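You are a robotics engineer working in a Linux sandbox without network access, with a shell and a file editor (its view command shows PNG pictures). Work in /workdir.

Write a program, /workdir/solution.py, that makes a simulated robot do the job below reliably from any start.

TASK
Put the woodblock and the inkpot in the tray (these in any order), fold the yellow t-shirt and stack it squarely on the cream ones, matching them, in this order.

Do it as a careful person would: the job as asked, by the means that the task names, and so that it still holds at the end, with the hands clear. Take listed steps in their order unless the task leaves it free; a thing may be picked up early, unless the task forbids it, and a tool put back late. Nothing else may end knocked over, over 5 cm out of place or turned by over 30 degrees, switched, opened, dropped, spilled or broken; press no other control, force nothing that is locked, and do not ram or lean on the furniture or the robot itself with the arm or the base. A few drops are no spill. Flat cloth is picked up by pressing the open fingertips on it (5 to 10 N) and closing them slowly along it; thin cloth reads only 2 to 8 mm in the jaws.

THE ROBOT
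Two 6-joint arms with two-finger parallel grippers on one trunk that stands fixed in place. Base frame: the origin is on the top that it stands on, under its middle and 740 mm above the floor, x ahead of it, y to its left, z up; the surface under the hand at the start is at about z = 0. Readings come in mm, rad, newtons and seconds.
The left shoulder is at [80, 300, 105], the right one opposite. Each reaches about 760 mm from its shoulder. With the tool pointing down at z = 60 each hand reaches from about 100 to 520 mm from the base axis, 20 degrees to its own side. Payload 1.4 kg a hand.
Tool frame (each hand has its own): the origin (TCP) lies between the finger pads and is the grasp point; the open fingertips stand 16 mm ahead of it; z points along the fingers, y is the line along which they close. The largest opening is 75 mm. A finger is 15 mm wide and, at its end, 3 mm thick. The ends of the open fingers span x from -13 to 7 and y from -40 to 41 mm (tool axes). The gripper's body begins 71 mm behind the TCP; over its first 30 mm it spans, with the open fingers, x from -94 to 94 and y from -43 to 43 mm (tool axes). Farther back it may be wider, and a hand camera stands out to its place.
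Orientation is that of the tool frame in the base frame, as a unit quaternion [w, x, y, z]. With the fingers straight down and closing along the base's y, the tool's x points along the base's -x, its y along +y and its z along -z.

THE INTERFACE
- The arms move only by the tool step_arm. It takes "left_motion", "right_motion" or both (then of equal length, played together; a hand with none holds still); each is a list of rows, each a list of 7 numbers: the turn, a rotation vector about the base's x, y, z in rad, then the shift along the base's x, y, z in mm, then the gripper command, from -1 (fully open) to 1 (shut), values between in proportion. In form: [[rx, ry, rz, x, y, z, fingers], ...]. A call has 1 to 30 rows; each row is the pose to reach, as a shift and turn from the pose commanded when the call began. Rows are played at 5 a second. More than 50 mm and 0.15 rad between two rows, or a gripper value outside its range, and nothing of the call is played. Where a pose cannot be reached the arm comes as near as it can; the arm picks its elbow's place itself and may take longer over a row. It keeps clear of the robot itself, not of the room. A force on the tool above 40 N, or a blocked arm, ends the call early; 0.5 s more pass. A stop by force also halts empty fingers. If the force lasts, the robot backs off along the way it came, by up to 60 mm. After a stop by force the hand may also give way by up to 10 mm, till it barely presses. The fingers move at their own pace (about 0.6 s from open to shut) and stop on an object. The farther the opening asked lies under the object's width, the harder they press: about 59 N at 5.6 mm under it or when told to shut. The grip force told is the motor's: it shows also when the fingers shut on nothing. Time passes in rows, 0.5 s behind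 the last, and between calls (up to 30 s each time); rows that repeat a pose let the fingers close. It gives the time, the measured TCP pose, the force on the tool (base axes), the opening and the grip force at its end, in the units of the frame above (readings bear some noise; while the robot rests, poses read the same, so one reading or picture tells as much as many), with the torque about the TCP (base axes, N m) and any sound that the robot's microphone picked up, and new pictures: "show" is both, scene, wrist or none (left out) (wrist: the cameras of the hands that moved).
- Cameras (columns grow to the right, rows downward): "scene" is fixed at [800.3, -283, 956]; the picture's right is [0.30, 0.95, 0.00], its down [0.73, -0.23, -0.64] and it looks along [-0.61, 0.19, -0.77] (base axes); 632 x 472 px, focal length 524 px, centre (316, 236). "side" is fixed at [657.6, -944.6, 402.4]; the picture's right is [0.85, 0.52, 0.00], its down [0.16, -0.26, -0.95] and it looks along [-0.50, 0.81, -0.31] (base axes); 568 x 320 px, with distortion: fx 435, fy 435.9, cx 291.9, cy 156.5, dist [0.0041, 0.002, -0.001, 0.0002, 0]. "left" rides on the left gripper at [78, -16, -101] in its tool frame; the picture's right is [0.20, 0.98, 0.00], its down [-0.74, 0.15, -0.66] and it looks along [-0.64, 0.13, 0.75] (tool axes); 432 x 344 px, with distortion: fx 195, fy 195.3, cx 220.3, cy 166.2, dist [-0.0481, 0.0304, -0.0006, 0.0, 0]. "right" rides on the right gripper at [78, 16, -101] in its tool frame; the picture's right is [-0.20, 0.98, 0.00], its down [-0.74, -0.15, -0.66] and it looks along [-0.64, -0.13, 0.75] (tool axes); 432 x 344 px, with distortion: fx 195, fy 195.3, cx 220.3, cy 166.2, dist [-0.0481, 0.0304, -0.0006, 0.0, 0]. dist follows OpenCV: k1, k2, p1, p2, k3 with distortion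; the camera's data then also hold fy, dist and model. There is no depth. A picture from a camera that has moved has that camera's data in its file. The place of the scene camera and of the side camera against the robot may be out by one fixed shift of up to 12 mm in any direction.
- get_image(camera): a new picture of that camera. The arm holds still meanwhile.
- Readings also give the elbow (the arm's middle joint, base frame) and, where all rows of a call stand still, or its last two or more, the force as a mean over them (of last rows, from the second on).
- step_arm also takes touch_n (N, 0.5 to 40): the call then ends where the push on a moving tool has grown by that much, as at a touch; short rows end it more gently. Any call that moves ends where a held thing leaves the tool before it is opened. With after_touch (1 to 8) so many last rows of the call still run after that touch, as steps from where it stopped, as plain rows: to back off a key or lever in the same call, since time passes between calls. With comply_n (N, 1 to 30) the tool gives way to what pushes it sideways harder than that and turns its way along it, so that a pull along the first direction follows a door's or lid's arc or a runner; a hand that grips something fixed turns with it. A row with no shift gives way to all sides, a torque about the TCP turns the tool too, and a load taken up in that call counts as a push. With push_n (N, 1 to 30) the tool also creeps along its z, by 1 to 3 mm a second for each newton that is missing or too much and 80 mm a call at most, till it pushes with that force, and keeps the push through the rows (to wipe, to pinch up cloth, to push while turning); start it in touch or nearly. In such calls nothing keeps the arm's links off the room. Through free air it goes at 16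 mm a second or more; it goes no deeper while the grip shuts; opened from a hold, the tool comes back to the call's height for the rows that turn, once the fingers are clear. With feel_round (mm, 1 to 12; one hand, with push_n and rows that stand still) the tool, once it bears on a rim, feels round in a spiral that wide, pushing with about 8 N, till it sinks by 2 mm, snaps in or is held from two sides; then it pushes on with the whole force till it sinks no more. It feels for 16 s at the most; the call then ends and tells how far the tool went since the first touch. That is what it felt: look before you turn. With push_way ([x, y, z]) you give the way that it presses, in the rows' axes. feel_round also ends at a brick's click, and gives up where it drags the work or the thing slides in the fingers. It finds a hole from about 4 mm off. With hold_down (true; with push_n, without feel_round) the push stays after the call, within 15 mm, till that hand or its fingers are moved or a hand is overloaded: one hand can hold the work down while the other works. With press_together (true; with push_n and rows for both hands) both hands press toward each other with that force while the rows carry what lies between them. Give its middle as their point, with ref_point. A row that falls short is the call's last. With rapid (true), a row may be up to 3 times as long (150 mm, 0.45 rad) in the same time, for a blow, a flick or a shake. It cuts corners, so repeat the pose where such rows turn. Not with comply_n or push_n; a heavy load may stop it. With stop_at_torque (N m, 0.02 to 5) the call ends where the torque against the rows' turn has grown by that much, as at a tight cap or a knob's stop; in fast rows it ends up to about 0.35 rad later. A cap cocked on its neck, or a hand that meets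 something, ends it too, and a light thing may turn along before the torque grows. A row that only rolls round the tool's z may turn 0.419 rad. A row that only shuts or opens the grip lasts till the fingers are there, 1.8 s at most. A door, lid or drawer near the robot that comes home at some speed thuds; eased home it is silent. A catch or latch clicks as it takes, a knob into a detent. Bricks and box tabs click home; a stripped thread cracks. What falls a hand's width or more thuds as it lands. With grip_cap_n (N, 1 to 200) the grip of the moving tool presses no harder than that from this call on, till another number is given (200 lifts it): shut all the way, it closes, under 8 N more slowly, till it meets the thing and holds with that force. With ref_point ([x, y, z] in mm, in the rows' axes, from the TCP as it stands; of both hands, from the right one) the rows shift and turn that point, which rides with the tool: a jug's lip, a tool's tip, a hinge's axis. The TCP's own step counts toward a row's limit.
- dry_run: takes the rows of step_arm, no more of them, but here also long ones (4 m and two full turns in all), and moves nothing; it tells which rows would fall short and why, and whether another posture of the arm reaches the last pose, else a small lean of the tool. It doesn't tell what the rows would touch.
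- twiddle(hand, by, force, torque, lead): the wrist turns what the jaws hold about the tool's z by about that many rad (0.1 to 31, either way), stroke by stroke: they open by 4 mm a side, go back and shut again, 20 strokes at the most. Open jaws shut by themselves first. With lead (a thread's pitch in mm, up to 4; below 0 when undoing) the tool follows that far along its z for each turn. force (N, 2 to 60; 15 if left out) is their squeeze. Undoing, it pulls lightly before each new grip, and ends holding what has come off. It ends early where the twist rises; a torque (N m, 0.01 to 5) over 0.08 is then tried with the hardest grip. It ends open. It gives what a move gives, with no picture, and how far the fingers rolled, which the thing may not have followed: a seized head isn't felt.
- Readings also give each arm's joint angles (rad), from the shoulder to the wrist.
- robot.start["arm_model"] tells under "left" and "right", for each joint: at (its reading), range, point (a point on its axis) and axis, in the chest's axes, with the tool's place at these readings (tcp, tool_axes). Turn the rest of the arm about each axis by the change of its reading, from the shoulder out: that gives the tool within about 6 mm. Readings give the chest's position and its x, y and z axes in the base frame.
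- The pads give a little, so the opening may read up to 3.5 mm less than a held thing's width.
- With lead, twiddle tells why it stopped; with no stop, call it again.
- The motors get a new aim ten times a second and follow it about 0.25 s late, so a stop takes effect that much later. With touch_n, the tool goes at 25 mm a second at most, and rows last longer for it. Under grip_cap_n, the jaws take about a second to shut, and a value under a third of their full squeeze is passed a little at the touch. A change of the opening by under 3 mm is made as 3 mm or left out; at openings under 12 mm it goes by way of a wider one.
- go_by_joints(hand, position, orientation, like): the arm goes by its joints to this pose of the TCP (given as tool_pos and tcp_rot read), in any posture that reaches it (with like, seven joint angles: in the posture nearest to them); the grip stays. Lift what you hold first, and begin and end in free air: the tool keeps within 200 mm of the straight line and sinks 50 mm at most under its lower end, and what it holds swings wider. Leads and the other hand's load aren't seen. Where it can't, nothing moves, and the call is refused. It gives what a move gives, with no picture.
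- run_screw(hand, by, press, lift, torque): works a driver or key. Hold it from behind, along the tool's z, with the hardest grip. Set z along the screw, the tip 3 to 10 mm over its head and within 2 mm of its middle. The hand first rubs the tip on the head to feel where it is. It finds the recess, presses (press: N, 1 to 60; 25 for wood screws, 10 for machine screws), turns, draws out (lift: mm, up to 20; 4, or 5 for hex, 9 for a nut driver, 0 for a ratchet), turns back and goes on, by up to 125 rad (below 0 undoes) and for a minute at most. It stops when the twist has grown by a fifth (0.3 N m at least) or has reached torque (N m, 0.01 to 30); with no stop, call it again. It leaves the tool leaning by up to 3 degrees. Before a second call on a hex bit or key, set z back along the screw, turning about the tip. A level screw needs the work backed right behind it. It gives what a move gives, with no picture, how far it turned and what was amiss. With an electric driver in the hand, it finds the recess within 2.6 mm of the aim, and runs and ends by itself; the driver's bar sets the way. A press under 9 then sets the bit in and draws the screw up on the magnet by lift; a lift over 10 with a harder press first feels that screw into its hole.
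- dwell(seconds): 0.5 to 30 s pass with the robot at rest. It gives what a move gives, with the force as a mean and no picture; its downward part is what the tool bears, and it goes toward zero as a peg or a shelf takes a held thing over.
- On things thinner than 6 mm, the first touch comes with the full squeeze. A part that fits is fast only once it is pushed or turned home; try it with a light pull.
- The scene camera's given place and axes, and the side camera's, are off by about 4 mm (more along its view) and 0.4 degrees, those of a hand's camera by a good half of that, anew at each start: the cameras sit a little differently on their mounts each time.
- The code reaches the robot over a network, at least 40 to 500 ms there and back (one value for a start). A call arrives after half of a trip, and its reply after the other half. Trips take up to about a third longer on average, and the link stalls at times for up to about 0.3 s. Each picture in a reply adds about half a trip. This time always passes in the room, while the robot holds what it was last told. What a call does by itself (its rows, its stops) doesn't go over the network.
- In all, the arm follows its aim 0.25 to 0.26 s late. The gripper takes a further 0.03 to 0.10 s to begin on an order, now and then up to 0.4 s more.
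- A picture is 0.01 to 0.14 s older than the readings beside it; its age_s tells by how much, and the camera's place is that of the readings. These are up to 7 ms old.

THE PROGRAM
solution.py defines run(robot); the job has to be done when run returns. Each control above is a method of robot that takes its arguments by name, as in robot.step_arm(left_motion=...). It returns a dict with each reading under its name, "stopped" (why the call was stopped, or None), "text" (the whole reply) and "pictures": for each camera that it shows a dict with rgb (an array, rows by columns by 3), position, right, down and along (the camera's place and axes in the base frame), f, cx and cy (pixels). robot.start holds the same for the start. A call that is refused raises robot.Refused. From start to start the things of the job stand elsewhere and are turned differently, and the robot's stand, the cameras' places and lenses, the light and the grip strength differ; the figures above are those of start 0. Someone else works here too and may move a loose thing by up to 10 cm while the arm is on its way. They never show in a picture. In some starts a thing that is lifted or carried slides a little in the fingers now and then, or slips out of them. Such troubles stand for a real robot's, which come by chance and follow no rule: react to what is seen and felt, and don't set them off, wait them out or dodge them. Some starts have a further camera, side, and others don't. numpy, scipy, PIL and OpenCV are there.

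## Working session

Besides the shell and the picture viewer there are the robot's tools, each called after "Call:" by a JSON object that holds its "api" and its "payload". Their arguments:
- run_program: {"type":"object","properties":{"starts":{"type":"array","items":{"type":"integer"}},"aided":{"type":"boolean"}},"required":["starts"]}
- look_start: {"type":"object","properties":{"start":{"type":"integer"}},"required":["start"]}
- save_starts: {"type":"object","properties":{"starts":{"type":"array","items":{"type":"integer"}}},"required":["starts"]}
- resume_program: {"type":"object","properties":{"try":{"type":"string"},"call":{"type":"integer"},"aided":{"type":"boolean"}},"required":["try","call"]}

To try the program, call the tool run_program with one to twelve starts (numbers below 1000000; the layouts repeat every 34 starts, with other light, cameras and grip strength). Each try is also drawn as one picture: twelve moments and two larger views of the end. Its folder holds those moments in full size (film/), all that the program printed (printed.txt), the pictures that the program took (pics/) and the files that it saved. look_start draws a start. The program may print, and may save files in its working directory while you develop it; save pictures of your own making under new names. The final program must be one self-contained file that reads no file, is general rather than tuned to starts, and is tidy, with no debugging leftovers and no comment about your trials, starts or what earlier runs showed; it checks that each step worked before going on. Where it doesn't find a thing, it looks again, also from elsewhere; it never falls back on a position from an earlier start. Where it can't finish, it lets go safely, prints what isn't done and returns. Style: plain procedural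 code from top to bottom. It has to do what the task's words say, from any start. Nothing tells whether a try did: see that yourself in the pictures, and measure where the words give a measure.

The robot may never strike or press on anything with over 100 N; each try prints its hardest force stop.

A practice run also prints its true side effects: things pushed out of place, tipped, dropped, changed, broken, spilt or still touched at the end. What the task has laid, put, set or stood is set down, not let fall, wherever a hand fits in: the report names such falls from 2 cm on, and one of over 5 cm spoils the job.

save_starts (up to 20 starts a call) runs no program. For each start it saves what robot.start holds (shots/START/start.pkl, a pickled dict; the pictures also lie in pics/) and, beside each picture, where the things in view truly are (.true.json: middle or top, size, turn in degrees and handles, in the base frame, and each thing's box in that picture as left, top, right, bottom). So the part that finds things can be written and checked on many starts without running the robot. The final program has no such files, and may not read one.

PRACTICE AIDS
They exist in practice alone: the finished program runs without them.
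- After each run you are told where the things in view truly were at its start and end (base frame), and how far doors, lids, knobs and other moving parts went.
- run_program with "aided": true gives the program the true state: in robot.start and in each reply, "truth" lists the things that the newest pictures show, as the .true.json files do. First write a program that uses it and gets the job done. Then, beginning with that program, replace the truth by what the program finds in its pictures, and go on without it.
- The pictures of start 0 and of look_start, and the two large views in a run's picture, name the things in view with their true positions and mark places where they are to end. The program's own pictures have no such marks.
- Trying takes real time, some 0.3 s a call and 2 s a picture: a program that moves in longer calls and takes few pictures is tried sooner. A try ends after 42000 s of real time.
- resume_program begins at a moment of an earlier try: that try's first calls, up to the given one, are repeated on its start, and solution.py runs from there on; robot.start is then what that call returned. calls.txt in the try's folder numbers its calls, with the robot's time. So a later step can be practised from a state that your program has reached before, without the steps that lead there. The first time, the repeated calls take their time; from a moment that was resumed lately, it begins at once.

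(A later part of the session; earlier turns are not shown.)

View /workdir/pics/m.png

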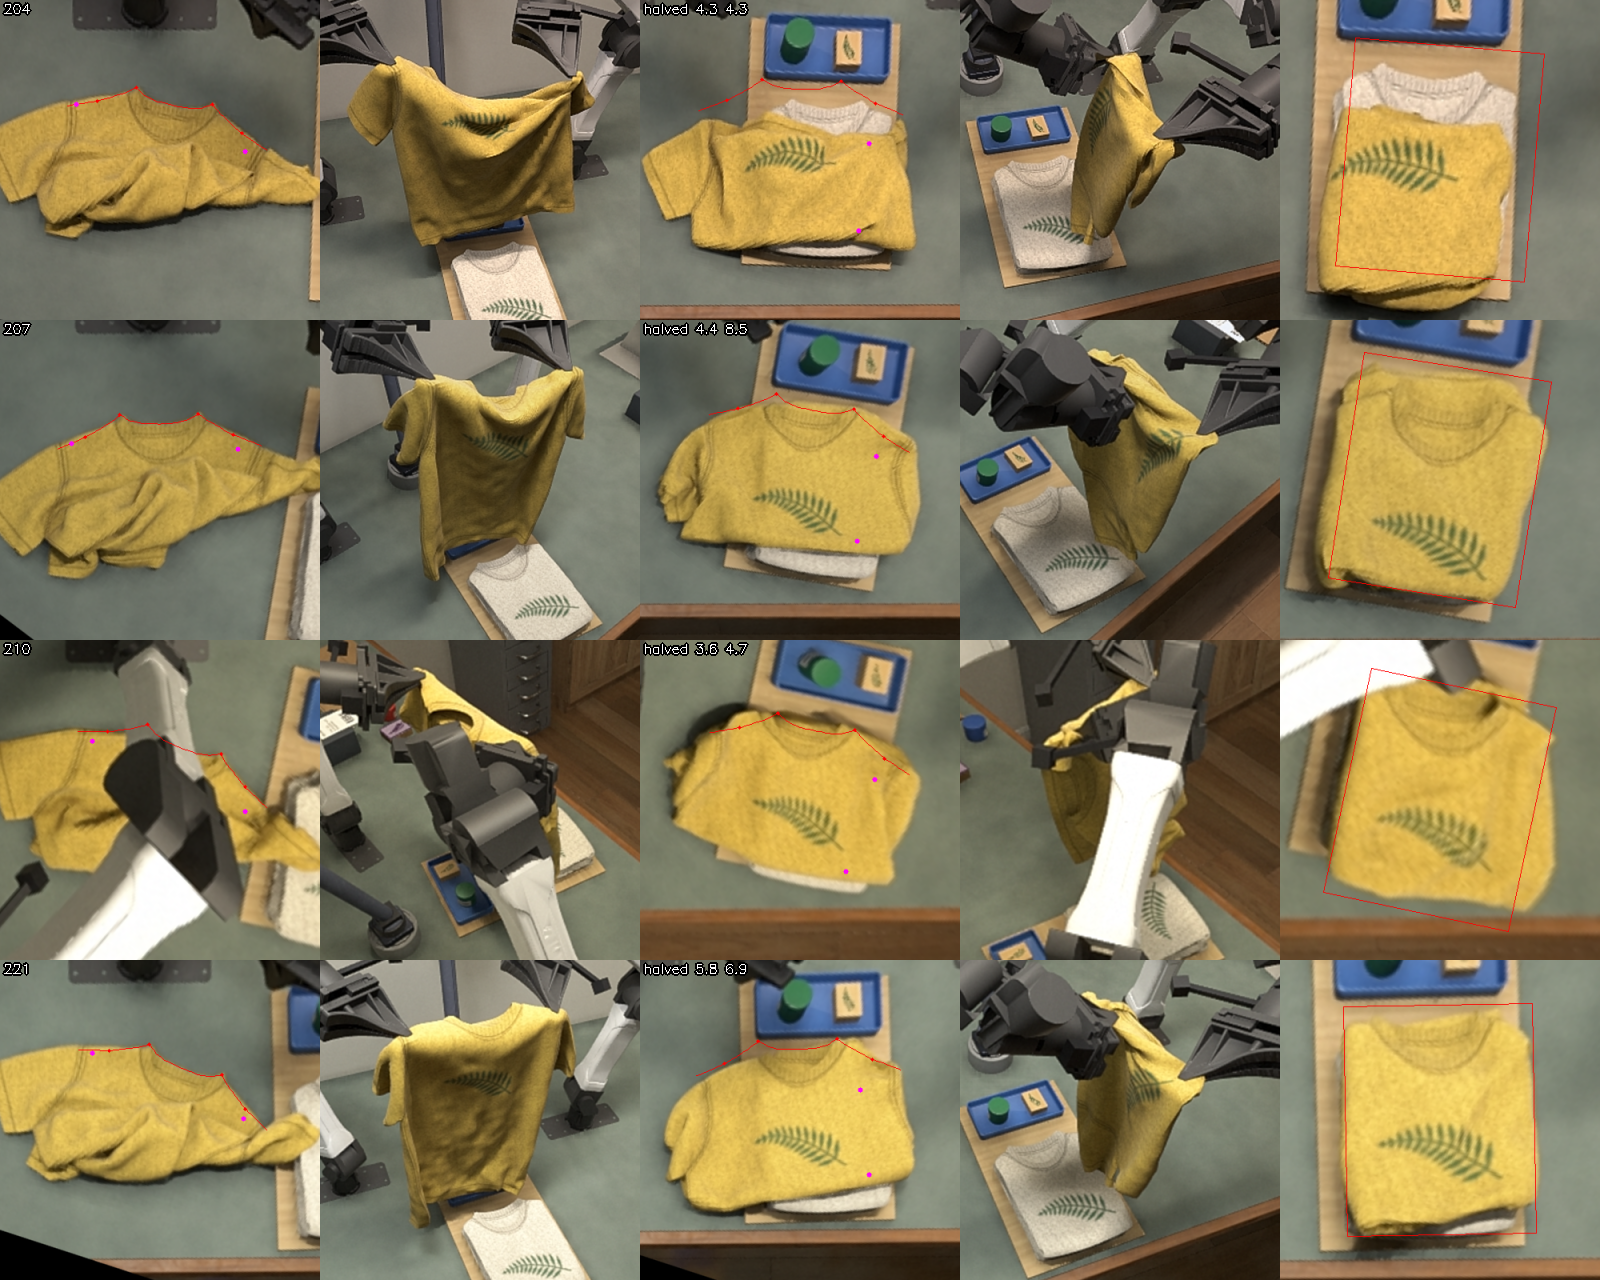

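```bash
cd /workdir && C=4 W=400 SKIP=1 python3 dev/t18.py 012 halve.carry:scene:1:520,halve.carry:side:1:520 212 214 205 223 207 215 217 221 226 210
```

```text
(no output)
```

View /workdir/pics/m.png

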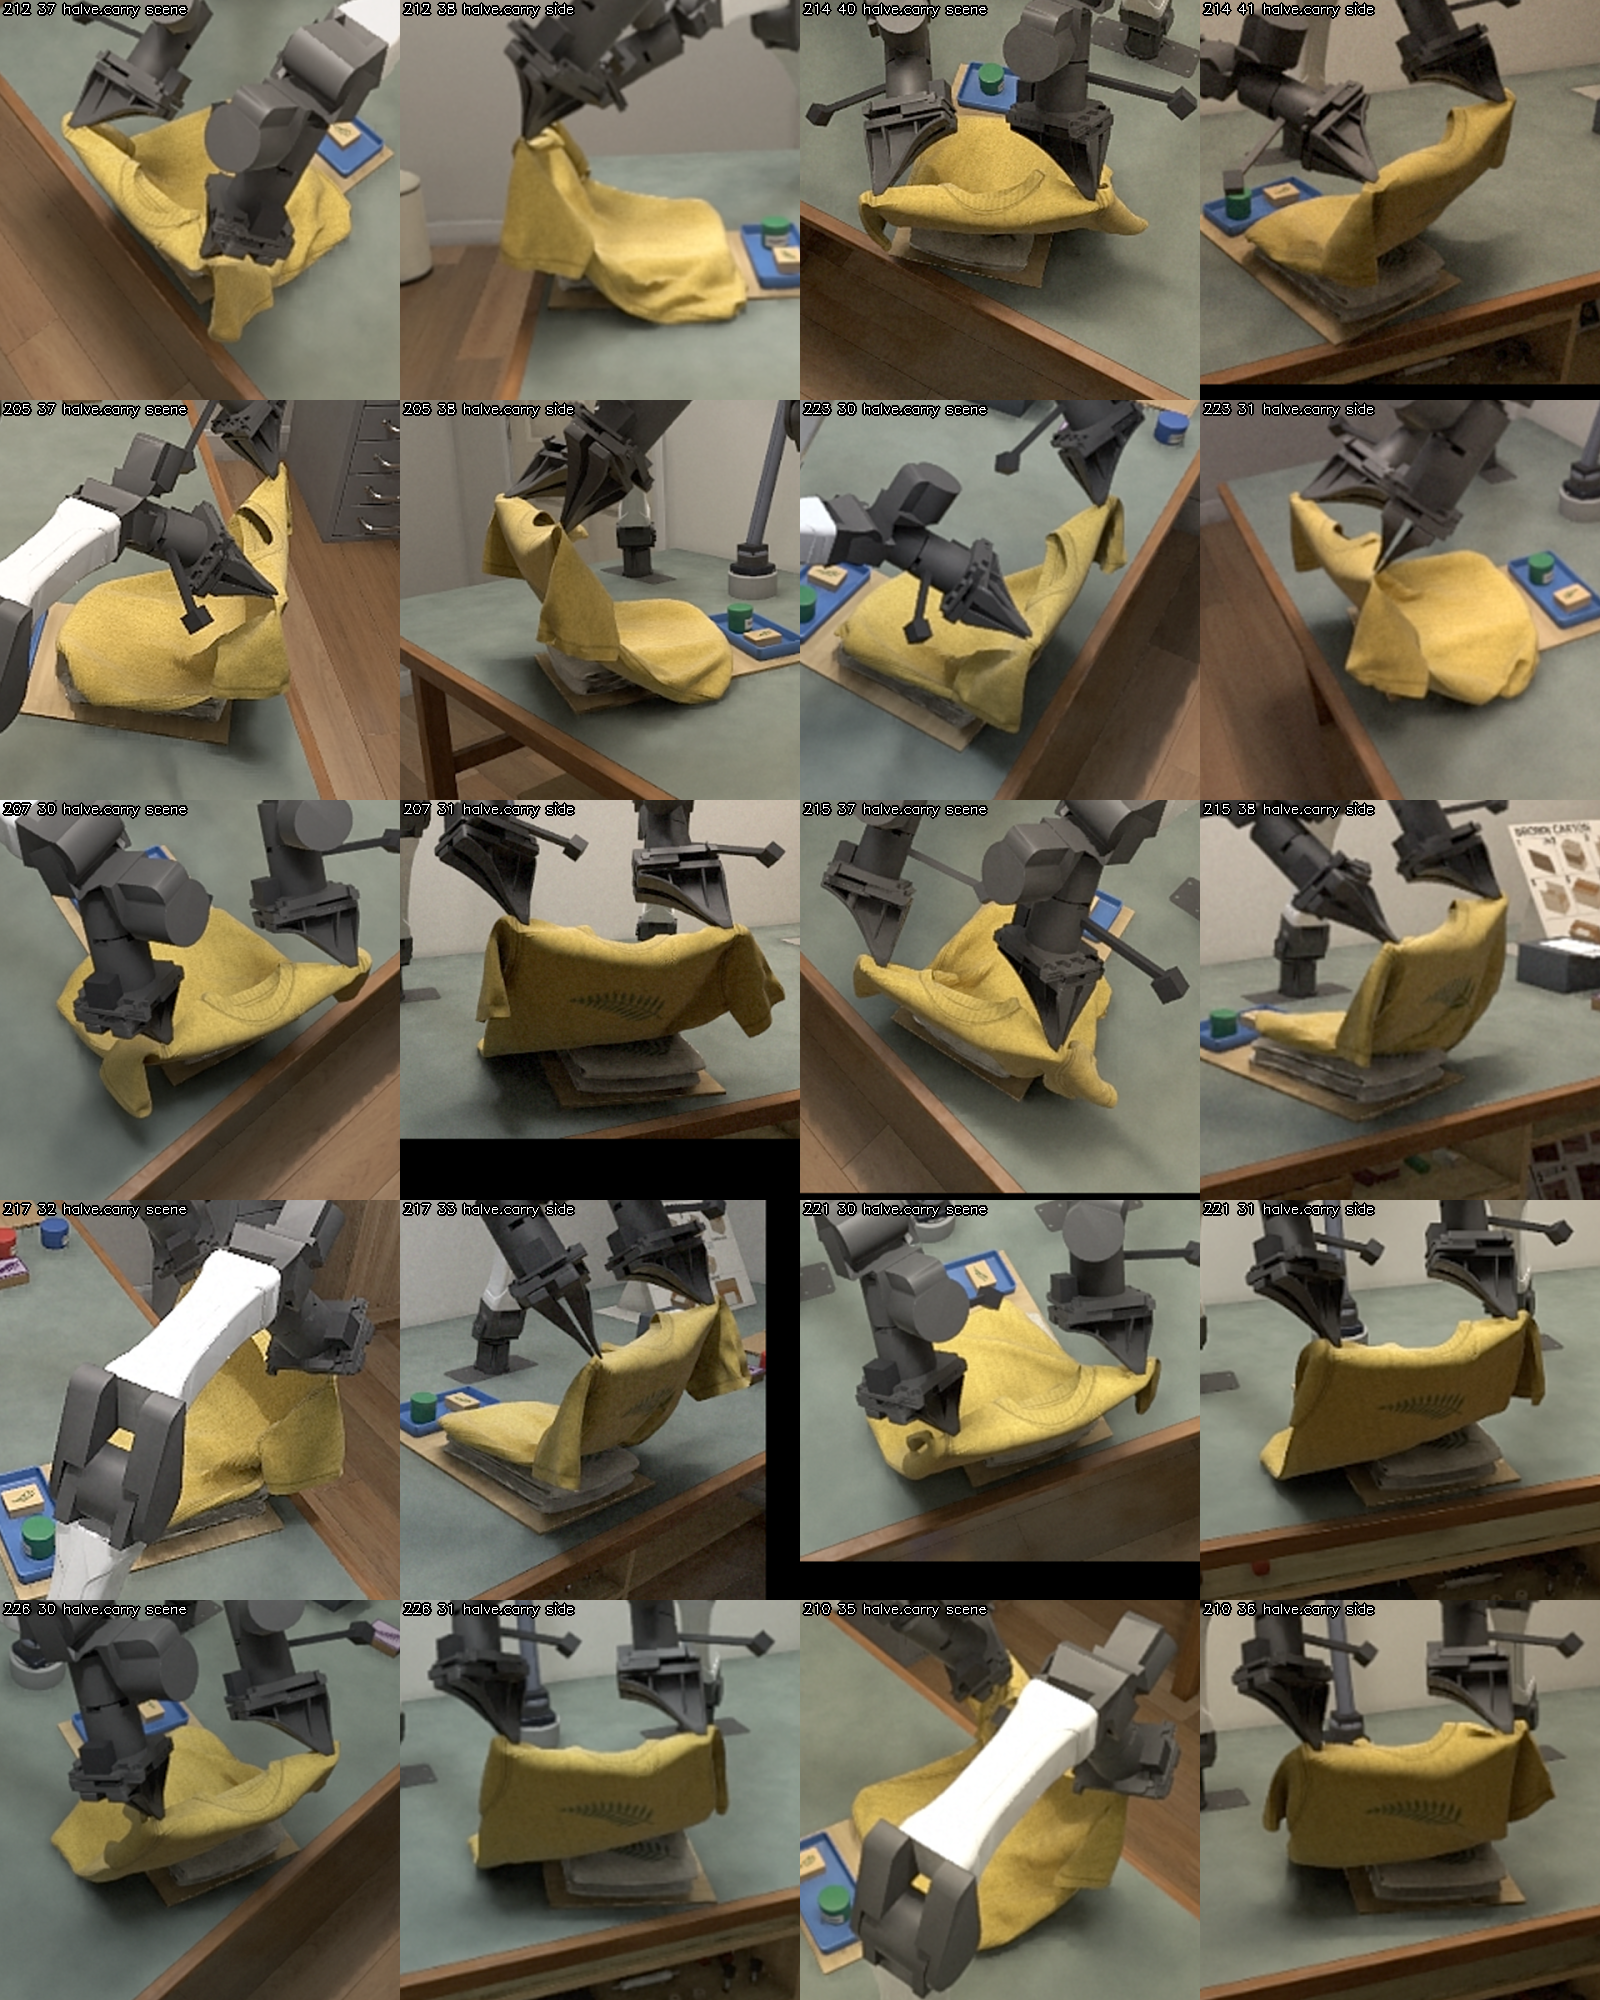

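```bash
cd /workdir; wc -l src/*.py; cat src/a_arms.py src/b_eyes.py
```

```text
  273 src/a_arms.py
  249 src/b_eyes.py
  129 src/c_hands.py
  103 src/d_things.py
  263 src/e_shirt.py
   64 src/f_run.py
 1081 total
import cv2
import numpy as np
from scipy.spatial.transform import Rotation

# Lengths are in mm and angles in degrees, in the base frame.
HANDS = ("left", "right")
OTHER = {"left": "right", "right": "left"}
BASE = {"left": np.array([60.0, 300.0, 0.0]), "right": np.array([60.0, -300.0, 0.0])}
DOWN = np.diag([-1.0, 1.0, -1.0])
TIP = 16.0
UPPER_ARM, FOREARM, WRIST, KNEE = 264.0, 252.3, 74.1, 0.24
WRIST_TO_TIP = np.array([44.0, 0.0, 166.3 + TIP])
LIMITS = np.array([[-2.58, 2.58], [-1.536, 2.059], [0.035, 3.054],
                   [-1.536, 1.536], [-1.536, 1.536], [-2.059, 2.059]])
# Balls that cover a hand (tool axes, from the fingertips) and their radii; the arm's balls follow.
HAND_BALLS = np.array([[-3, 0, -18], [-24, 0, -56], [-20, -30, -98], [-20, 30, -98], [-68, -30, -98], [-68, 30, -98],
                       [-44, 0, -145], [-44, 0, -185], [80, 0, -120], [25, 0, -137]], float)
RADII = np.array([18, 34, 30, 30, 30, 30, 36, 42, 22, 16, 42, 44, 36, 36, 58, 66, 36, 36, 46], float)
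LEANS, SWAYS = np.arange(-45.0, 106.0, 5.0), np.arange(-75.0, 76.0, 5.0)

now = {}


class Trouble(Exception):
    """A step has failed in a way that trying again has not mended."""


# ---------------------------------------------------------------- geometry

def wrap(angle):
    return (angle + 180.0) % 360.0 - 180.0


def unit(heading):
    return np.array([np.cos(np.radians(heading)), np.sin(np.radians(heading))])


def heading_of(vector):
    return np.degrees(np.arctan2(vector[1], vector[0]))


def placed(frame, along, across):
    """The point so far along a frame's axis and so far to its left; a frame is (x, y, heading)."""
    return np.asarray(frame[:2]) + along * unit(frame[2]) + across * unit(frame[2] + 90)


def in_frame(frame, points):
    return (np.asarray(points)[..., :2] - frame[:2]) @ np.array([unit(frame[2]), unit(frame[2] + 90)]).T


def radial(hand, point):
    return heading_of(np.asarray(point[:2]) - BASE[hand][:2])


def attitude(yaw, lean, sway):
    """Tool axes. The fingers close along yaw + 90, lean toward yaw and sway toward yaw + 90."""
    lean, sway = np.broadcast_arrays(np.radians(lean), np.radians(sway))
    tilt = Rotation.from_rotvec(np.stack([sway, -lean, 0 * lean], -1).reshape(-1, 3)).as_matrix()
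    turn = Rotation.from_rotvec([0, 0, np.radians(yaw)]).as_matrix()
    return (turn @ tilt @ DOWN).reshape(lean.shape + (3, 3))


# ---------------------------------------------------------------- the arms

def tool_axes(hand):
    return Rotation.from_quat(np.roll(now[hand + "_tcp_rot"], -1)).as_matrix()


def tip_of(hand):
    return np.array(now[hand + "_tool_pos"]) + TIP * tool_axes(hand)[:, 2]


def attitude_of(hand):
    """Yaw, lean and sway of a hand as it stands."""
    axes = tool_axes(hand)
    pivot = np.cross([0, 0, -1], axes[:, 2])
    tilt = pivot * np.arccos(np.clip(-axes[2, 2], -1, 1)) / max(np.linalg.norm(pivot), 1e-9)
    yaw = heading_of(-Rotation.from_rotvec(-tilt).apply(axes[:, 0]))
    yaw = radial(hand, tip_of(hand)) + wrap(yaw - radial(hand, tip_of(hand)))
    return yaw, -np.degrees(tilt[:2] @ unit(yaw + 90)), np.degrees(tilt[:2] @ unit(yaw))


def arm_shape(hand, tip, axes):
    """For fingertips at tip with any number of attitudes: the strain of each, and the arm's balls."""
    wrist = tip - axes @ WRIST_TO_TIP - BASE[hand]
    swing = np.arctan2(wrist[..., 1], wrist[..., 0])
    c, s = np.cos(swing)[..., None], np.sin(swing)[..., None]
    ahead, aside = c * axes[..., 0, :] + s * axes[..., 1, :], c * axes[..., 1, :] - s * axes[..., 0, :]
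    pitch = np.arctan2(ahead[..., 2], axes[..., 2, 2])
    pitch = pitch + 2 * np.pi * (pitch < -1)
    r = np.hypot(wrist[..., 0], wrist[..., 1]) - 20 - WRIST * np.sin(pitch)
    z = wrist[..., 2] - 105 - WRIST * np.cos(pitch)
    span = np.hypot(r, z)
    bend = np.arccos(np.clip((span ** 2 - UPPER_ARM ** 2 - FOREARM ** 2) / (2 * UPPER_ARM * FOREARM), -1, 1))
    lift = np.arctan2(r, z) - np.arctan2(FOREARM * np.sin(bend), UPPER_ARM + FOREARM * np.cos(bend))
    joints = np.stack([swing, lift, bend + KNEE, pitch - lift - bend - KNEE, np.arcsin(np.clip(-aside[..., 2], -1, 1)),
                       np.arctan2(aside[..., 0], aside[..., 1])], -1)
    margin = np.minimum(joints - LIMITS[:, 0], LIMITS[:, 1] - joints).min(-1)
    elbow = UPPER_ARM * np.stack([np.sin(lift), np.cos(lift)], -1)
    knee = elbow - 55 * np.stack([np.cos(lift + bend + KNEE), -np.sin(lift + bend + KNEE)], -1)
    end = np.stack([r, z], -1)
    motor = end + np.stack([WRIST * np.sin(pitch) - 64 * np.cos(pitch), WRIST * np.cos(pitch) + 64 * np.sin(pitch)], -1)
    links = np.stack([motor, end, (2 * end + knee) / 3, (end + 2 * knee) / 3, knee, elbow, elbow * 0.68, elbow * 0.36,
                      elbow * 0], -2) + [20, 105]
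    links = np.stack([c * links[..., 0], s * links[..., 0], links[..., 1]], -1) + BASE[hand]
    balls = np.concatenate([tip + np.einsum("...ij,kj->...ki", axes, HAND_BALLS), links], -2)
    own = gap(balls[..., :10, :], RADII[:10], balls[..., -3:, :], RADII[-3:])
    pole = (np.hypot(balls[..., 0], balls[..., 1]) - RADII).min(-1) - 45
    floor = (balls[..., 2:, 2] - RADII[2:]).min(-1) - 45
    strain = (barrier(margin, 0.16, 0.03) + barrier(UPPER_ARM + FOREARM - span, 32, 6) + barrier(own, 45, 20)
              + barrier(pole, 20, 0) + barrier(floor, 15, -25) + barrier(np.hypot(wrist[..., 0], wrist[..., 1]), 100, 30))
    return strain, balls


def barrier(value, easy, hard):
    """A cost that is 0 from easy on, 1 at hard, and grows steeply beyond."""
    excess = np.maximum((easy - value) / (easy - hard), 0)
    return excess ** 2 + 10 * np.maximum(excess - 1, 0)


def gap(balls, radii, others, other_radii):
    square = ((balls ** 2).sum(-1)[..., None] + (others ** 2).sum(-1)[..., None, :]
              - 2 * balls @ np.swapaxes(others, -1, -2))
    return (np.sqrt(np.maximum(square, 0)) - radii[:, None] - other_radii).min((-1, -2))


def crowding(balls, others):
    return barrier(gap(balls, RADII, others, RADII), 45, 12)


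def balls_of(hand):
    return arm_shape(hand, tip_of(hand), tool_axes(hand))[1]


def grip_options(hand, point, yaws, wish=0):
    """Level attitudes at a point for these (yaw, cost), the easiest first: (cost, yaw, lean, balls)."""
    leans = np.arange(-30.0, 46.0, 5.0)
    options = []
    for yaw, cost in yaws:
        costs = cost + ((leans - wish) / 50) ** 2 + ((yaw - radial(hand, point)) / 150) ** 2
        for rise in (35, 0):
            strain, balls = arm_shape(hand, np.add(point, [0, 0, rise]), attitude(yaw, leans, 0))
            costs = costs + strain
        options += zip(costs, [yaw] * len(leans), leans, balls)
    return sorted(options, key=lambda option: option[0])[:80]


def yaws_for(hand, point, closing, slack):
    """The yaws that close the fingers along this heading, or within slack of it, each with its cost."""
    return [(radial(hand, point) + wrap(closing - 90 + half_turn + off - radial(hand, point)), (off / 25) ** 2)
            for half_turn in (0, 180) for off in np.arange(-slack, slack + 1, 5)]


def best_grips(options):
    """Of each hand's options, those that are easiest together: their cost, the yaws and the leans."""
    lists = list(options.values())
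    total = np.array([option[0] for option in lists[0]])
    if len(lists) == 2:
        first, second = (np.array([option[3] for option in each]) for each in lists)
        total = total[:, None] + [option[0] for option in lists[1]] + crowding(first[:, None], second)
    picks = {hand: options[hand][k] for hand, k in zip(options, np.unravel_index(total.argmin(), total.shape))}
    return total.min(), {hand: picks[hand][1] for hand in picks}, {hand: picks[hand][2] for hand in picks}


def easiest_leans(costs, first):
    """The smooth sequence of (lean, sway) from first on that has the least sum of the rows' costs."""
    total = costs[0] + ((LEANS[:, None] - first[0]) ** 2 + (SWAYS - first[1]) ** 2) / 150
    total[(abs(LEANS[:, None] - first[0]) > 18) | (abs(SWAYS - first[1]) > 18)] += 1e4
    steps = np.arange(-3, 4)
    effort = (steps[:, None] ** 2 + steps ** 2).ravel() / 12
    choices = []
    for cost in costs[1:]:
        near = np.lib.stride_tricks.sliding_window_view(np.pad(total, 3, constant_values=1e9), (7, 7))
        near = near.reshape(total.shape + (49,)) + effort
        choices.append(near.argmin(-1))
        total = near.min(-1) + cost
    cells = [np.unravel_index(total.argmin(), total.shape)]
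    for choice in reversed(choices):
        i, j = cells[-1]
        cells.append((i + choice[i, j] // 7 - 3, j + choice[i, j] % 7 - 3))
    return cells[::-1]


def sample_ways(ways, speed):
    """Rows (x, y, z, yaw, opening) through the waypoints, equally many for each hand."""
    rows = {hand: [np.array([*tip_of(hand), attitude_of(hand)[0], now["opening"][hand]])] for hand in ways}
    for k in range(max(len(way) for way in ways.values())):
        goals = {}
        for hand, way in ways.items():
            goals[hand] = rows[hand][-1].copy()
            given = way[min(k, len(way) - 1)]
            goals[hand][:len(given)] = given
        count = max(max(np.linalg.norm(goals[hand][:3] - rows[hand][-1][:3]) / (speed / 5),
                        abs(goals[hand][3] - rows[hand][-1][3]) / 15, 1) for hand in ways)
        for hand in ways:
            rows[hand] += list(np.linspace(rows[hand][-1], goals[hand], int(np.ceil(count - 0.2)) + 1)[1:])
    return {hand: np.array(rows[hand][1:]) for hand in ways}


def plan(ways, speed, leans):
    """Rows (tip, axes, opening) for each hand, leant so as to reach and to keep clear of the other arm."""
    rows = sample_ways(ways, speed)
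    spare = max([np.ceil(max(abs(attitude_of(hand)[1] - lean), abs(attitude_of(hand)[2])) / 15) - len(rows[hand])
                 for hand, lean in leans.items()] + [0])
    axes, costs, balls, chosen = {}, {}, {}, {}
    for hand in ways:
        rows[hand] = np.vstack([rows[hand][:1]] * int(spare) + [rows[hand]])
        wish = ((LEANS[:, None] - leans.get(hand, 0)) ** 2 + SWAYS ** 2) / 90 ** 2
        axes[hand] = np.array([attitude(row[3], LEANS[:, None], SWAYS) for row in rows[hand]])
        strains, balls[hand] = zip(*[arm_shape(hand, row[:3], each) for row, each in zip(rows[hand], axes[hand])])
        costs[hand] = np.array(strains) + wish
        if len(ways) == 2 and not any(now["opening"].values()):
            # Fingers that tilt along the line between the hands twist the cloth that they carry.
            line = unit(heading_of(rows["left"][-1] - rows["right"][-1]))
            costs[hand] += (axes[hand][..., :2, 2] @ line / 0.7) ** 2
        if hand in leans:
            costs[hand][-1] += 1e3 * (wish > 1e-6)
    count = len(rows[hand])
    taken = {hand: [balls_of(hand)] * count for hand in HANDS if hand not in ways}
    for hand in list(ways) * len(ways):
        crowd = [crowding(mine, others) for mine, others in zip(balls[hand], taken.get(OTHER[hand], []))]
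        total = costs[hand] + (np.array(crowd) if crowd else 0)
        chosen[hand] = easiest_leans(total, attitude_of(hand)[1:])
        taken[hand] = [each[cell] for each, cell in zip(balls[hand], chosen[hand])]
        now.setdefault("strain", {})[hand] = [round(float(each[cell]), 1) for each, cell in zip(total, chosen[hand])]
    return {hand: [(row[:3], each[cell], row[4]) for row, each, cell in zip(rows[hand], axes[hand], chosen[hand])]
            for hand in ways}


def play(rows, **options):
    """Runs rows (tip, axes, opening) as shifts from where the hands stand."""
    count = len(next(iter(rows.values())))
    for first in range(0, count, 30):
        call = dict(options)
        if first + 30 < count:
            call.pop("show", None)
        for hand in rows:
            here, facing = np.array(now[hand + "_tool_pos"]), tool_axes(hand)
            motion = [[*Rotation.from_matrix(axes @ facing.T).as_rotvec(), *(tip - TIP * axes[:, 2] - here),
                       1 - opening / 37.5] for tip, axes, opening in rows[hand][first:first + 30]]
            call[hand + "_motion"] = np.array(motion).tolist()
            now["opening"][hand] = rows[hand][first:first + 30][-1][2]
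        if "push_n" not in call and "touch_n" not in call:
            call["rapid"] = True
        now.update({"pictures": {}} | now["robot"].step_arm(**call))
        if now["stopped"] or "out of reach" in now["text"]:
            return


def soften(rows):
    """The rows, with more put in wherever a turn between two of them would be too long for the arm."""
    last = {hand: (tip_of(hand), tool_axes(hand)) for hand in rows}
    result = {hand: [] for hand in rows}
    for step in zip(*rows.values()):
        turns = {hand: Rotation.from_matrix(row[1] @ last[hand][1].T).as_rotvec() for hand, row in zip(rows, step)}
        parts = 1 + int(max(np.linalg.norm(turn) for turn in turns.values()) / 0.44)
        for hand, (tip, axes, opening) in zip(rows, step):
            for share in np.arange(1, parts + 1) / parts:
                result[hand].append((last[hand][0] + share * (tip - last[hand][0]),
                                     Rotation.from_rotvec(share * turns[hand]).as_matrix() @ last[hand][1], opening))
            last[hand] = (tip, axes)
    return result


def move(ways, speed=350, leans=None, wait=0, **options):
    """Takes the fingertips through waypoints (x, y, z[, yaw[, opening]]); a hand in leans ends level with that lean."""
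    for _ in range(2):
        rows = soften(plan(ways, speed, leans or {}))
        play({hand: rows[hand] + rows[hand][-1:] * wait for hand in rows}, **options)
        if "meet the other arm" not in now["text"] or not all(now["opening"].values()):
            return
        play({hand: [(tip_of(hand) + [0, 60 * outward, 25], tool_axes(hand), now["opening"][hand])]
              for hand, outward in zip(HANDS, (1, -1))})


# ---------------------------------------------------------------- seeing

CELL = 2.0
CORNER = np.array([0.0, -840.0])
GRID = np.stack(np.meshgrid(np.arange(0, 680, CELL), np.arange(-840, 760, CELL), indexing="ij"), -1)
SQUARE = np.array([[-0.5, -0.5], [0.5, -0.5], [0.5, 0.5], [-0.5, 0.5]])
PILE_TOP, PILE_LENGTH, PILE_WIDTH, BOARD_WIDTH, TRAY_FLOOR = 48.0, 229.0, 189.0, 220.0, 10.0
PILE_OUTLINE = np.array([[-98, -55], [-86, -89], [103, -80], [108, 0], [103, 80], [-86, 89], [-98, 55]], float)
# Each rigid thing's outline in its own frame, and the heights of its foot and its top.
SHAPES = {"tray": (SQUARE * [85, 180], 6.0, 28.0),
          "pile": (PILE_OUTLINE, PILE_TOP, PILE_TOP),
          "pile's corner": (PILE_OUTLINE, 10.0, PILE_TOP),
          "inkpot": (21 * unit(np.arange(0, 360, 20)).T, 0.0, 40.0),
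          "woodblock": (SQUARE * [48, 36], 0.0, 20.0)}
# The shirt's upper edge: how far it lies below the neck's points, at these distances from its middle.
EDGE_ACROSS, EDGE_BELOW = [0, 25, 40, 54, 67, 100, 140], [13, 12, 8, 0, 10, 29, 45]


def project(camera, points):
    """Pixels of points, and their depths."""
    rays = np.asarray(points, float) - camera["position"]
    depth = rays @ camera["along"]
    x, y = (rays @ camera[axis] / np.maximum(depth, 1.0) for axis in ("right", "down"))
    x, y = np.clip(x, -3, 3), np.clip(y, -3, 3)
    if camera.get("dist") is not None:
        k1, k2, p1, p2, k3 = camera["dist"]
        r = np.minimum(x * x + y * y, 3.0)
        scale = 1 + r * (k1 + r * (k2 + r * k3))
        x, y = (x * scale + 2 * p1 * x * y + p2 * (r + 2 * x * x), y * scale + p1 * (r + 2 * y * y) + 2 * p2 * x * y)
    pixels = np.stack([camera["f"] * x + camera["cx"], camera.get("fy", camera["f"]) * y + camera["cy"]], -1)
    return pixels, depth


def at_height(points, z):
    points = np.asarray(points, float)
    return np.concatenate([points, np.broadcast_to(z, points.shape[:-1])[..., None]], -1)


def from_above(camera, image, z, grid=GRID):
    """An image of the camera's, drawn onto a level grid at height z; 0 where the camera does not look."""
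    pixels, depth = project(camera, at_height(grid, z))
    pixels = np.where(depth[..., None] > 1, pixels, -9).astype(np.float32)
    return cv2.remap(image.astype(np.float32), pixels[..., 0], pixels[..., 1], cv2.INTER_LINEAR)


def read_map(image, points):
    """The values of a map at points on the table."""
    cells = ((np.asarray(points) - CORNER) / CELL).astype(np.float32)
    flat = cells.reshape(-1, 2)
    flat = np.pad(flat, ((0, -len(flat) % 256), (0, 0))).reshape(-1, 256, 2)
    values = cv2.remap(image.astype(np.float32), flat[..., 1], flat[..., 0], cv2.INTER_LINEAR)
    return values.ravel()[:cells.size // 2].reshape(cells.shape[:-1])


def shadow_of(camera, balls, margin):
    """The pixels that these balls of an arm cover."""
    mask = np.zeros(camera["rgb"].shape[:2], np.uint8)
    pixels, depths = project(camera, balls)
    for pixel, depth, radius in zip(pixels, depths, RADII):
        if depth > radius:
            cv2.circle(mask, tuple(pixel.astype(int)), int(camera["f"] * (radius + margin) / depth), 1, -1)
    return mask > 0


def own_fingers(camera, hand):
    """The pixels of a hand's camera that show the hand itself."""
    mask = np.zeros(camera["rgb"].shape[:2], np.uint8)
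    half = now[hand + "_grip_width"] / 2
    parts = [[(x, side * (half + y), z) for x, y, z in
              ((6, -1, 1), (6, 5, 1), (-13, -1, 1), (-13, 5, 1), (-80, -1, -80), (-80, 27, -80),
               (-2, -1, -80), (-2, 27, -75), (-2, 25, -62))] for side in (-1, 1)]
    parts.append([(x, y, z) for x in (-4, -90) for y in (-58, 58) for z in (-84, -150)])
    for part in parts:
        pixels = project(camera, tip_of(hand) + np.array(part) @ tool_axes(hand).T)[0]
        cv2.fillConvexPoly(mask, cv2.convexHull(pixels.astype(np.int32)), 1)
    return cv2.dilate(mask, np.ones((7, 7), np.uint8)) > 0


def hues(camera):
    """A picture's colours as logarithms: red over green, green over blue, and green."""
    red, green, blue = np.moveaxis(np.log(cv2.GaussianBlur(camera["rgb"].astype(np.float32), (0, 0), 0.7) + 4), 2, 0)
    return np.stack([red - green, green - blue, green], -1)


def table_hues(camera):
    """The colour of the bare table in this camera, against which all other colours are judged."""
    samples = from_above(camera, hues(camera), 0.0, GRID[50:235:3, 210:720:3]).reshape(-1, 3)
    return np.median(samples[(abs(samples[:, :2] - [-0.03, 0.12]).max(1) < 0.2) & (samples[:, 2] > 4.3)], 0)


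def look(name):
    """The newest picture of a camera, with its colours and the pixels that the arms leave free."""
    pictures = now.get("pictures") or {}
    camera = dict(pictures[name] if name in pictures else now["robot"].get_image(camera=name)["pictures"][name])
    camera["position"] = camera["position"] + now["scene shift"] * (name == "scene")
    camera["warm"], camera["golden"], camera["bright"] = np.moveaxis(hues(camera) - now["table"][name], 2, 0)
    covered = [own_fingers(camera, hand) if hand == name else shadow_of(camera, balls_of(hand), 12) for hand in HANDS]
    camera["free"] = ~(covered[0] | covered[1])
    return camera


def likeness(camera, name):
    """+1 where a picture has this thing's colour, -1 where it has another, 0 where something is in the way."""
    warm, golden, bright = camera["warm"], camera["golden"], camera["bright"]
    margins = {"tray": (-golden - 0.24, -warm - 0.05),
               "pile": ((bright - 0.25) / 2, 0.11 - golden),
               "pile's corner": (2 * (warm - 0.02), 0.16 - golden, golden + 0.16),
               "inkpot": (golden / 2 - warm - 0.12, golden + 0.06, -warm - 0.06),
               "woodblock": ((warm + golden - 0.18) / 2, warm + 0.08, golden - warm + 0.09),
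               "shirt": (golden - 0.37, golden - 1.3 * warm - 0.14)}[name]
    score = np.clip(np.min(margins, 0) / 0.06, -1, 1)
    cover = {"tray": "inkpot", "pile": "shirt"}.get(name)
    clear = camera["free"] & (likeness(camera, cover) <= 0) if cover else camera["free"]
    return np.where(clear, score, np.maximum(score, 0) * (name != "pile"))


def fit_shape(camera, score, name, guess, lift):
    """The frame near guess in which a thing's silhouette best covers its colour, and the goodness of that fit."""
    outline, foot, top = SHAPES[name]
    size = np.linalg.norm(outline, axis=1).max()
    cell = size / 70
    steps = np.arange(-130, 131) * cell
    seen = from_above(camera, score, top + lift, guess[:2] + np.stack(np.meshgrid(steps, steps, indexing="ij"), -1))
    eye = np.asarray(camera["position"])
    shrink = (eye[2] - top - lift) / (eye[2] - foot - lift)

    def masks(frame):
        corners = np.array([placed(frame, *corner) for corner in outline])
        for points in (corners, np.vstack([corners, eye[:2] + shrink * (corners - eye[:2])])):
            cells = np.round(16 * ((points - guess[:2])[:, ::-1] / cell + 130)).astype(np.int32)
            yield cv2.fillConvexPoly(np.zeros(seen.shape, np.uint8), cv2.convexHull(cells), 1, shift=4)

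    on_top, on_sides = np.minimum(seen, 0) * 0.7, np.maximum(seen, 0.3 * seen)

    def cover(frame):
        return sum(cv2.mean(values, mask)[0] * cv2.countNonZero(mask)
                   for values, mask in zip((on_top, on_sides), masks(frame)))

    turns = {"woodblock": range(0, 180, 30), "tray": (-20, 0, 20), "pile": (-20, 0, 20)}.get(name, [0])
    frames = [np.add(guess, [0, 0, turn]) for turn in turns]
    moves = np.vstack([np.zeros(3), np.eye(3), -np.eye(3)]) * [1, 1, 70 / size * (name not in ("inkpot", "pile's corner"))]
    for step in np.repeat([8, 4, 2, 1], 5) * cell:
        frames = [max(frame + step * moves, key=cover) for frame in frames]
        frames = sorted(frames, key=cover)[-1 if step < 5 * cell else 0:]
    face, whole = masks(frames[-1])
    ring = cv2.dilate(whole, np.ones((41, 41))) - cv2.dilate(whole, np.ones((11, 11)))
    return frames[-1], cv2.mean(np.maximum(seen, 0), face)[0] - 2 * cv2.mean(np.maximum(seen, 0), ring)[0]


def find(name, camera, near=(330, 200), within=560, lift=0.0, misses=()):
    """The frame of a rigid thing that this picture shows near a place, or None; misses were tried in vain."""
    outline, _, top = SHAPES[name]
    score = likeness(camera, name)
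    seen = np.maximum(from_above(camera, score, top + lift), 0)
    width = np.ptp(outline, axis=0).mean() / CELL
    response = cv2.blur(seen, (int(width),) * 2) - cv2.blur(seen, (int(2.5 * width),) * 2)
    response[np.linalg.norm(GRID - near[:2], axis=-1) > within] = 0
    fits = [(None, 0.35 if name == "tray" else 0.55)]
    for _ in range(3):
        peak = np.unravel_index(response.argmax(), response.shape)
        if response[peak] > 0.2:
            frame, goodness = fit_shape(camera, score, name, np.append(GRID[peak], 0), lift)
            fits.append((frame, goodness - 0.2 * sum(np.linalg.norm(frame[:2] - miss[:2]) < 40 for miss in misses)))
        response[np.linalg.norm(GRID - GRID[peak], axis=-1) < 1.2 * width * CELL] = 0
    now.setdefault("fits", []).append((name, [round(fit[1], 2) for fit in fits[1:]]))
    return max(fits, key=lambda fit: fit[1])[0]


def pile_beside(hand, pile):
    """The pile's frame as told by its corner next to a hand's fingertips, where the hand's tilt matters least."""
    camera = look(hand)
    circle = project(camera, at_height(tip_of(hand)[:2] + 70 * unit(np.arange(0, 360, 10)).T, PILE_TOP))[0]
    near = cv2.fillConvexPoly(np.zeros(camera["free"].shape, np.uint8), circle.astype(np.int32), 1) * camera["free"]
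    return fit_shape(camera, likeness(camera, "pile's corner") * near, "pile's corner", pile, 0)[0]


def shirt_map(camera, z):
    """The yellow shirt from above: +1 on it (its print too), -1 beside it, 0 where that is not seen."""
    steep = np.linalg.norm(GRID - camera["position"][:2], axis=-1) < 2.2 * (camera["position"][2] - z)
    seen = from_above(camera, likeness(camera, "shirt"), z) * steep
    yellow = cv2.morphologyEx((seen > 0.1).astype(np.uint8), cv2.MORPH_OPEN, np.ones((3, 3)))
    # The shirt is the largest yellow patch, with those that only a finger or an arm parts from it.
    covered = from_above(camera, ~camera["free"], z) * cv2.dilate(yellow, np.ones((31, 31))) > 0
    labels = cv2.connectedComponents(cv2.dilate(yellow | covered, np.ones((3, 3))))[1] * yellow
    patch = yellow * (labels == np.bincount(labels.ravel(), yellow.ravel()).argmax()) * (yellow.sum() > 150)
    cv2.drawContours(patch, cv2.findContours(patch, cv2.RETR_EXTERNAL, cv2.CHAIN_APPROX_NONE)[0], -1, 1, -1)
    core, near = cv2.erode(patch, np.ones((3, 3))) > 0, cv2.dilate(patch, np.ones((5, 5))) > 0
    return np.where(core, 1, np.where(near, seen, -abs(seen))).astype(np.float32)


def distance_to_edge(shirt):
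    """Signed distance to the shirt's edge, positive outside."""
    inside = (shirt > 0).astype(np.uint8)
    outward, inward = (np.minimum(cv2.distanceTransform(mask, cv2.DIST_L2, 5), 99) for mask in (1 - inside, inside))
    return CELL * (outward - inward + inside - 0.5)


def find_collar(shirt, guess, doubt, half, buried):
    """The misfit and the frame of the shirt's upper edge (between the neck's points, down the body) near a guess.

    buried is the misfit of a piece of that edge that has more cloth beyond it.
    """
    across = np.linspace(-half, half, 45)
    line = np.stack([np.interp(abs(across), EDGE_ACROSS, EDGE_BELOW), across], -1)
    weights = np.interp(abs(across), [70, 132], [1, 0.5])
    # The back of the neck may lie lower than it does on a flat shirt.
    leeway = np.interp(abs(across), [20, 50], [0.3, 1])
    distance = distance_to_edge(shirt)

    def misfit(frames):
        along = unit(frames[:, 2]).T[:, None]
        points = frames[:, None, :2] + line[:, :1] * along + line[:, 1:] * along[..., ::-1] * [-1, 1]
        beyond, outside = read_map(shirt, points - 9 * along), read_map(distance, points)
        errors = np.where(abs(beyond) < 0.05, 3, np.minimum(np.maximum(-outside, outside * leeway), 9))
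        return np.where(beyond > 0.5, buried, errors) @ weights / weights.sum()

    steps = np.stack(np.meshgrid(*[np.linspace(-1, 1, 25)] * 3), -1).reshape(-1, 3)
    frames = guess + steps * doubt
    for spread in (0.12, 0.02):
        costs = misfit(frames) + 0.6 * (((frames - guess) / doubt) ** 2).sum(1)
        frames = frames[costs.argmin()] + steps[::7] * spread * doubt
    return misfit(frames).min(), frames[misfit(frames).argmin()]


def edge_along(shirt, start, heading, length):
    """How far from start, going along heading, the shirt is first seen; nan where its edge is hidden."""
    steps = np.arange(0.0, length)
    values = read_map(shirt, start + steps[:, None] * unit(heading))
    first = np.argmax(values > 0.1)
    return steps[first] - 0.5 if first > 4 and values[first - 4] < -0.3 else np.nan


def end_of(shirt, heading, radius, near=None):
    """The middle of the cloth within radius of the shirt's farthest point along heading, or None."""
    points = GRID[shirt > 0]
    if near is not None:
        points = points[np.linalg.norm(points - near[:2], axis=1) < 70]
    if len(points) < 100:
        return None
    tip = points[np.argsort(points @ unit(heading))[-6:]].mean(0)
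    return points[np.linalg.norm(points - tip, axis=1) < radius].mean(0)


def inside_edge(shirt, point, inward, inset, doubt):
    """The point so far inside the shirt's edge, on the line through a point near it; that point if no edge is seen."""
    depth = edge_along(shirt, point - (inset + doubt + 5) * unit(inward), inward, 2 * doubt + 5)
    return point if np.isnan(depth) else point + (depth - doubt - 5) * unit(inward)
```

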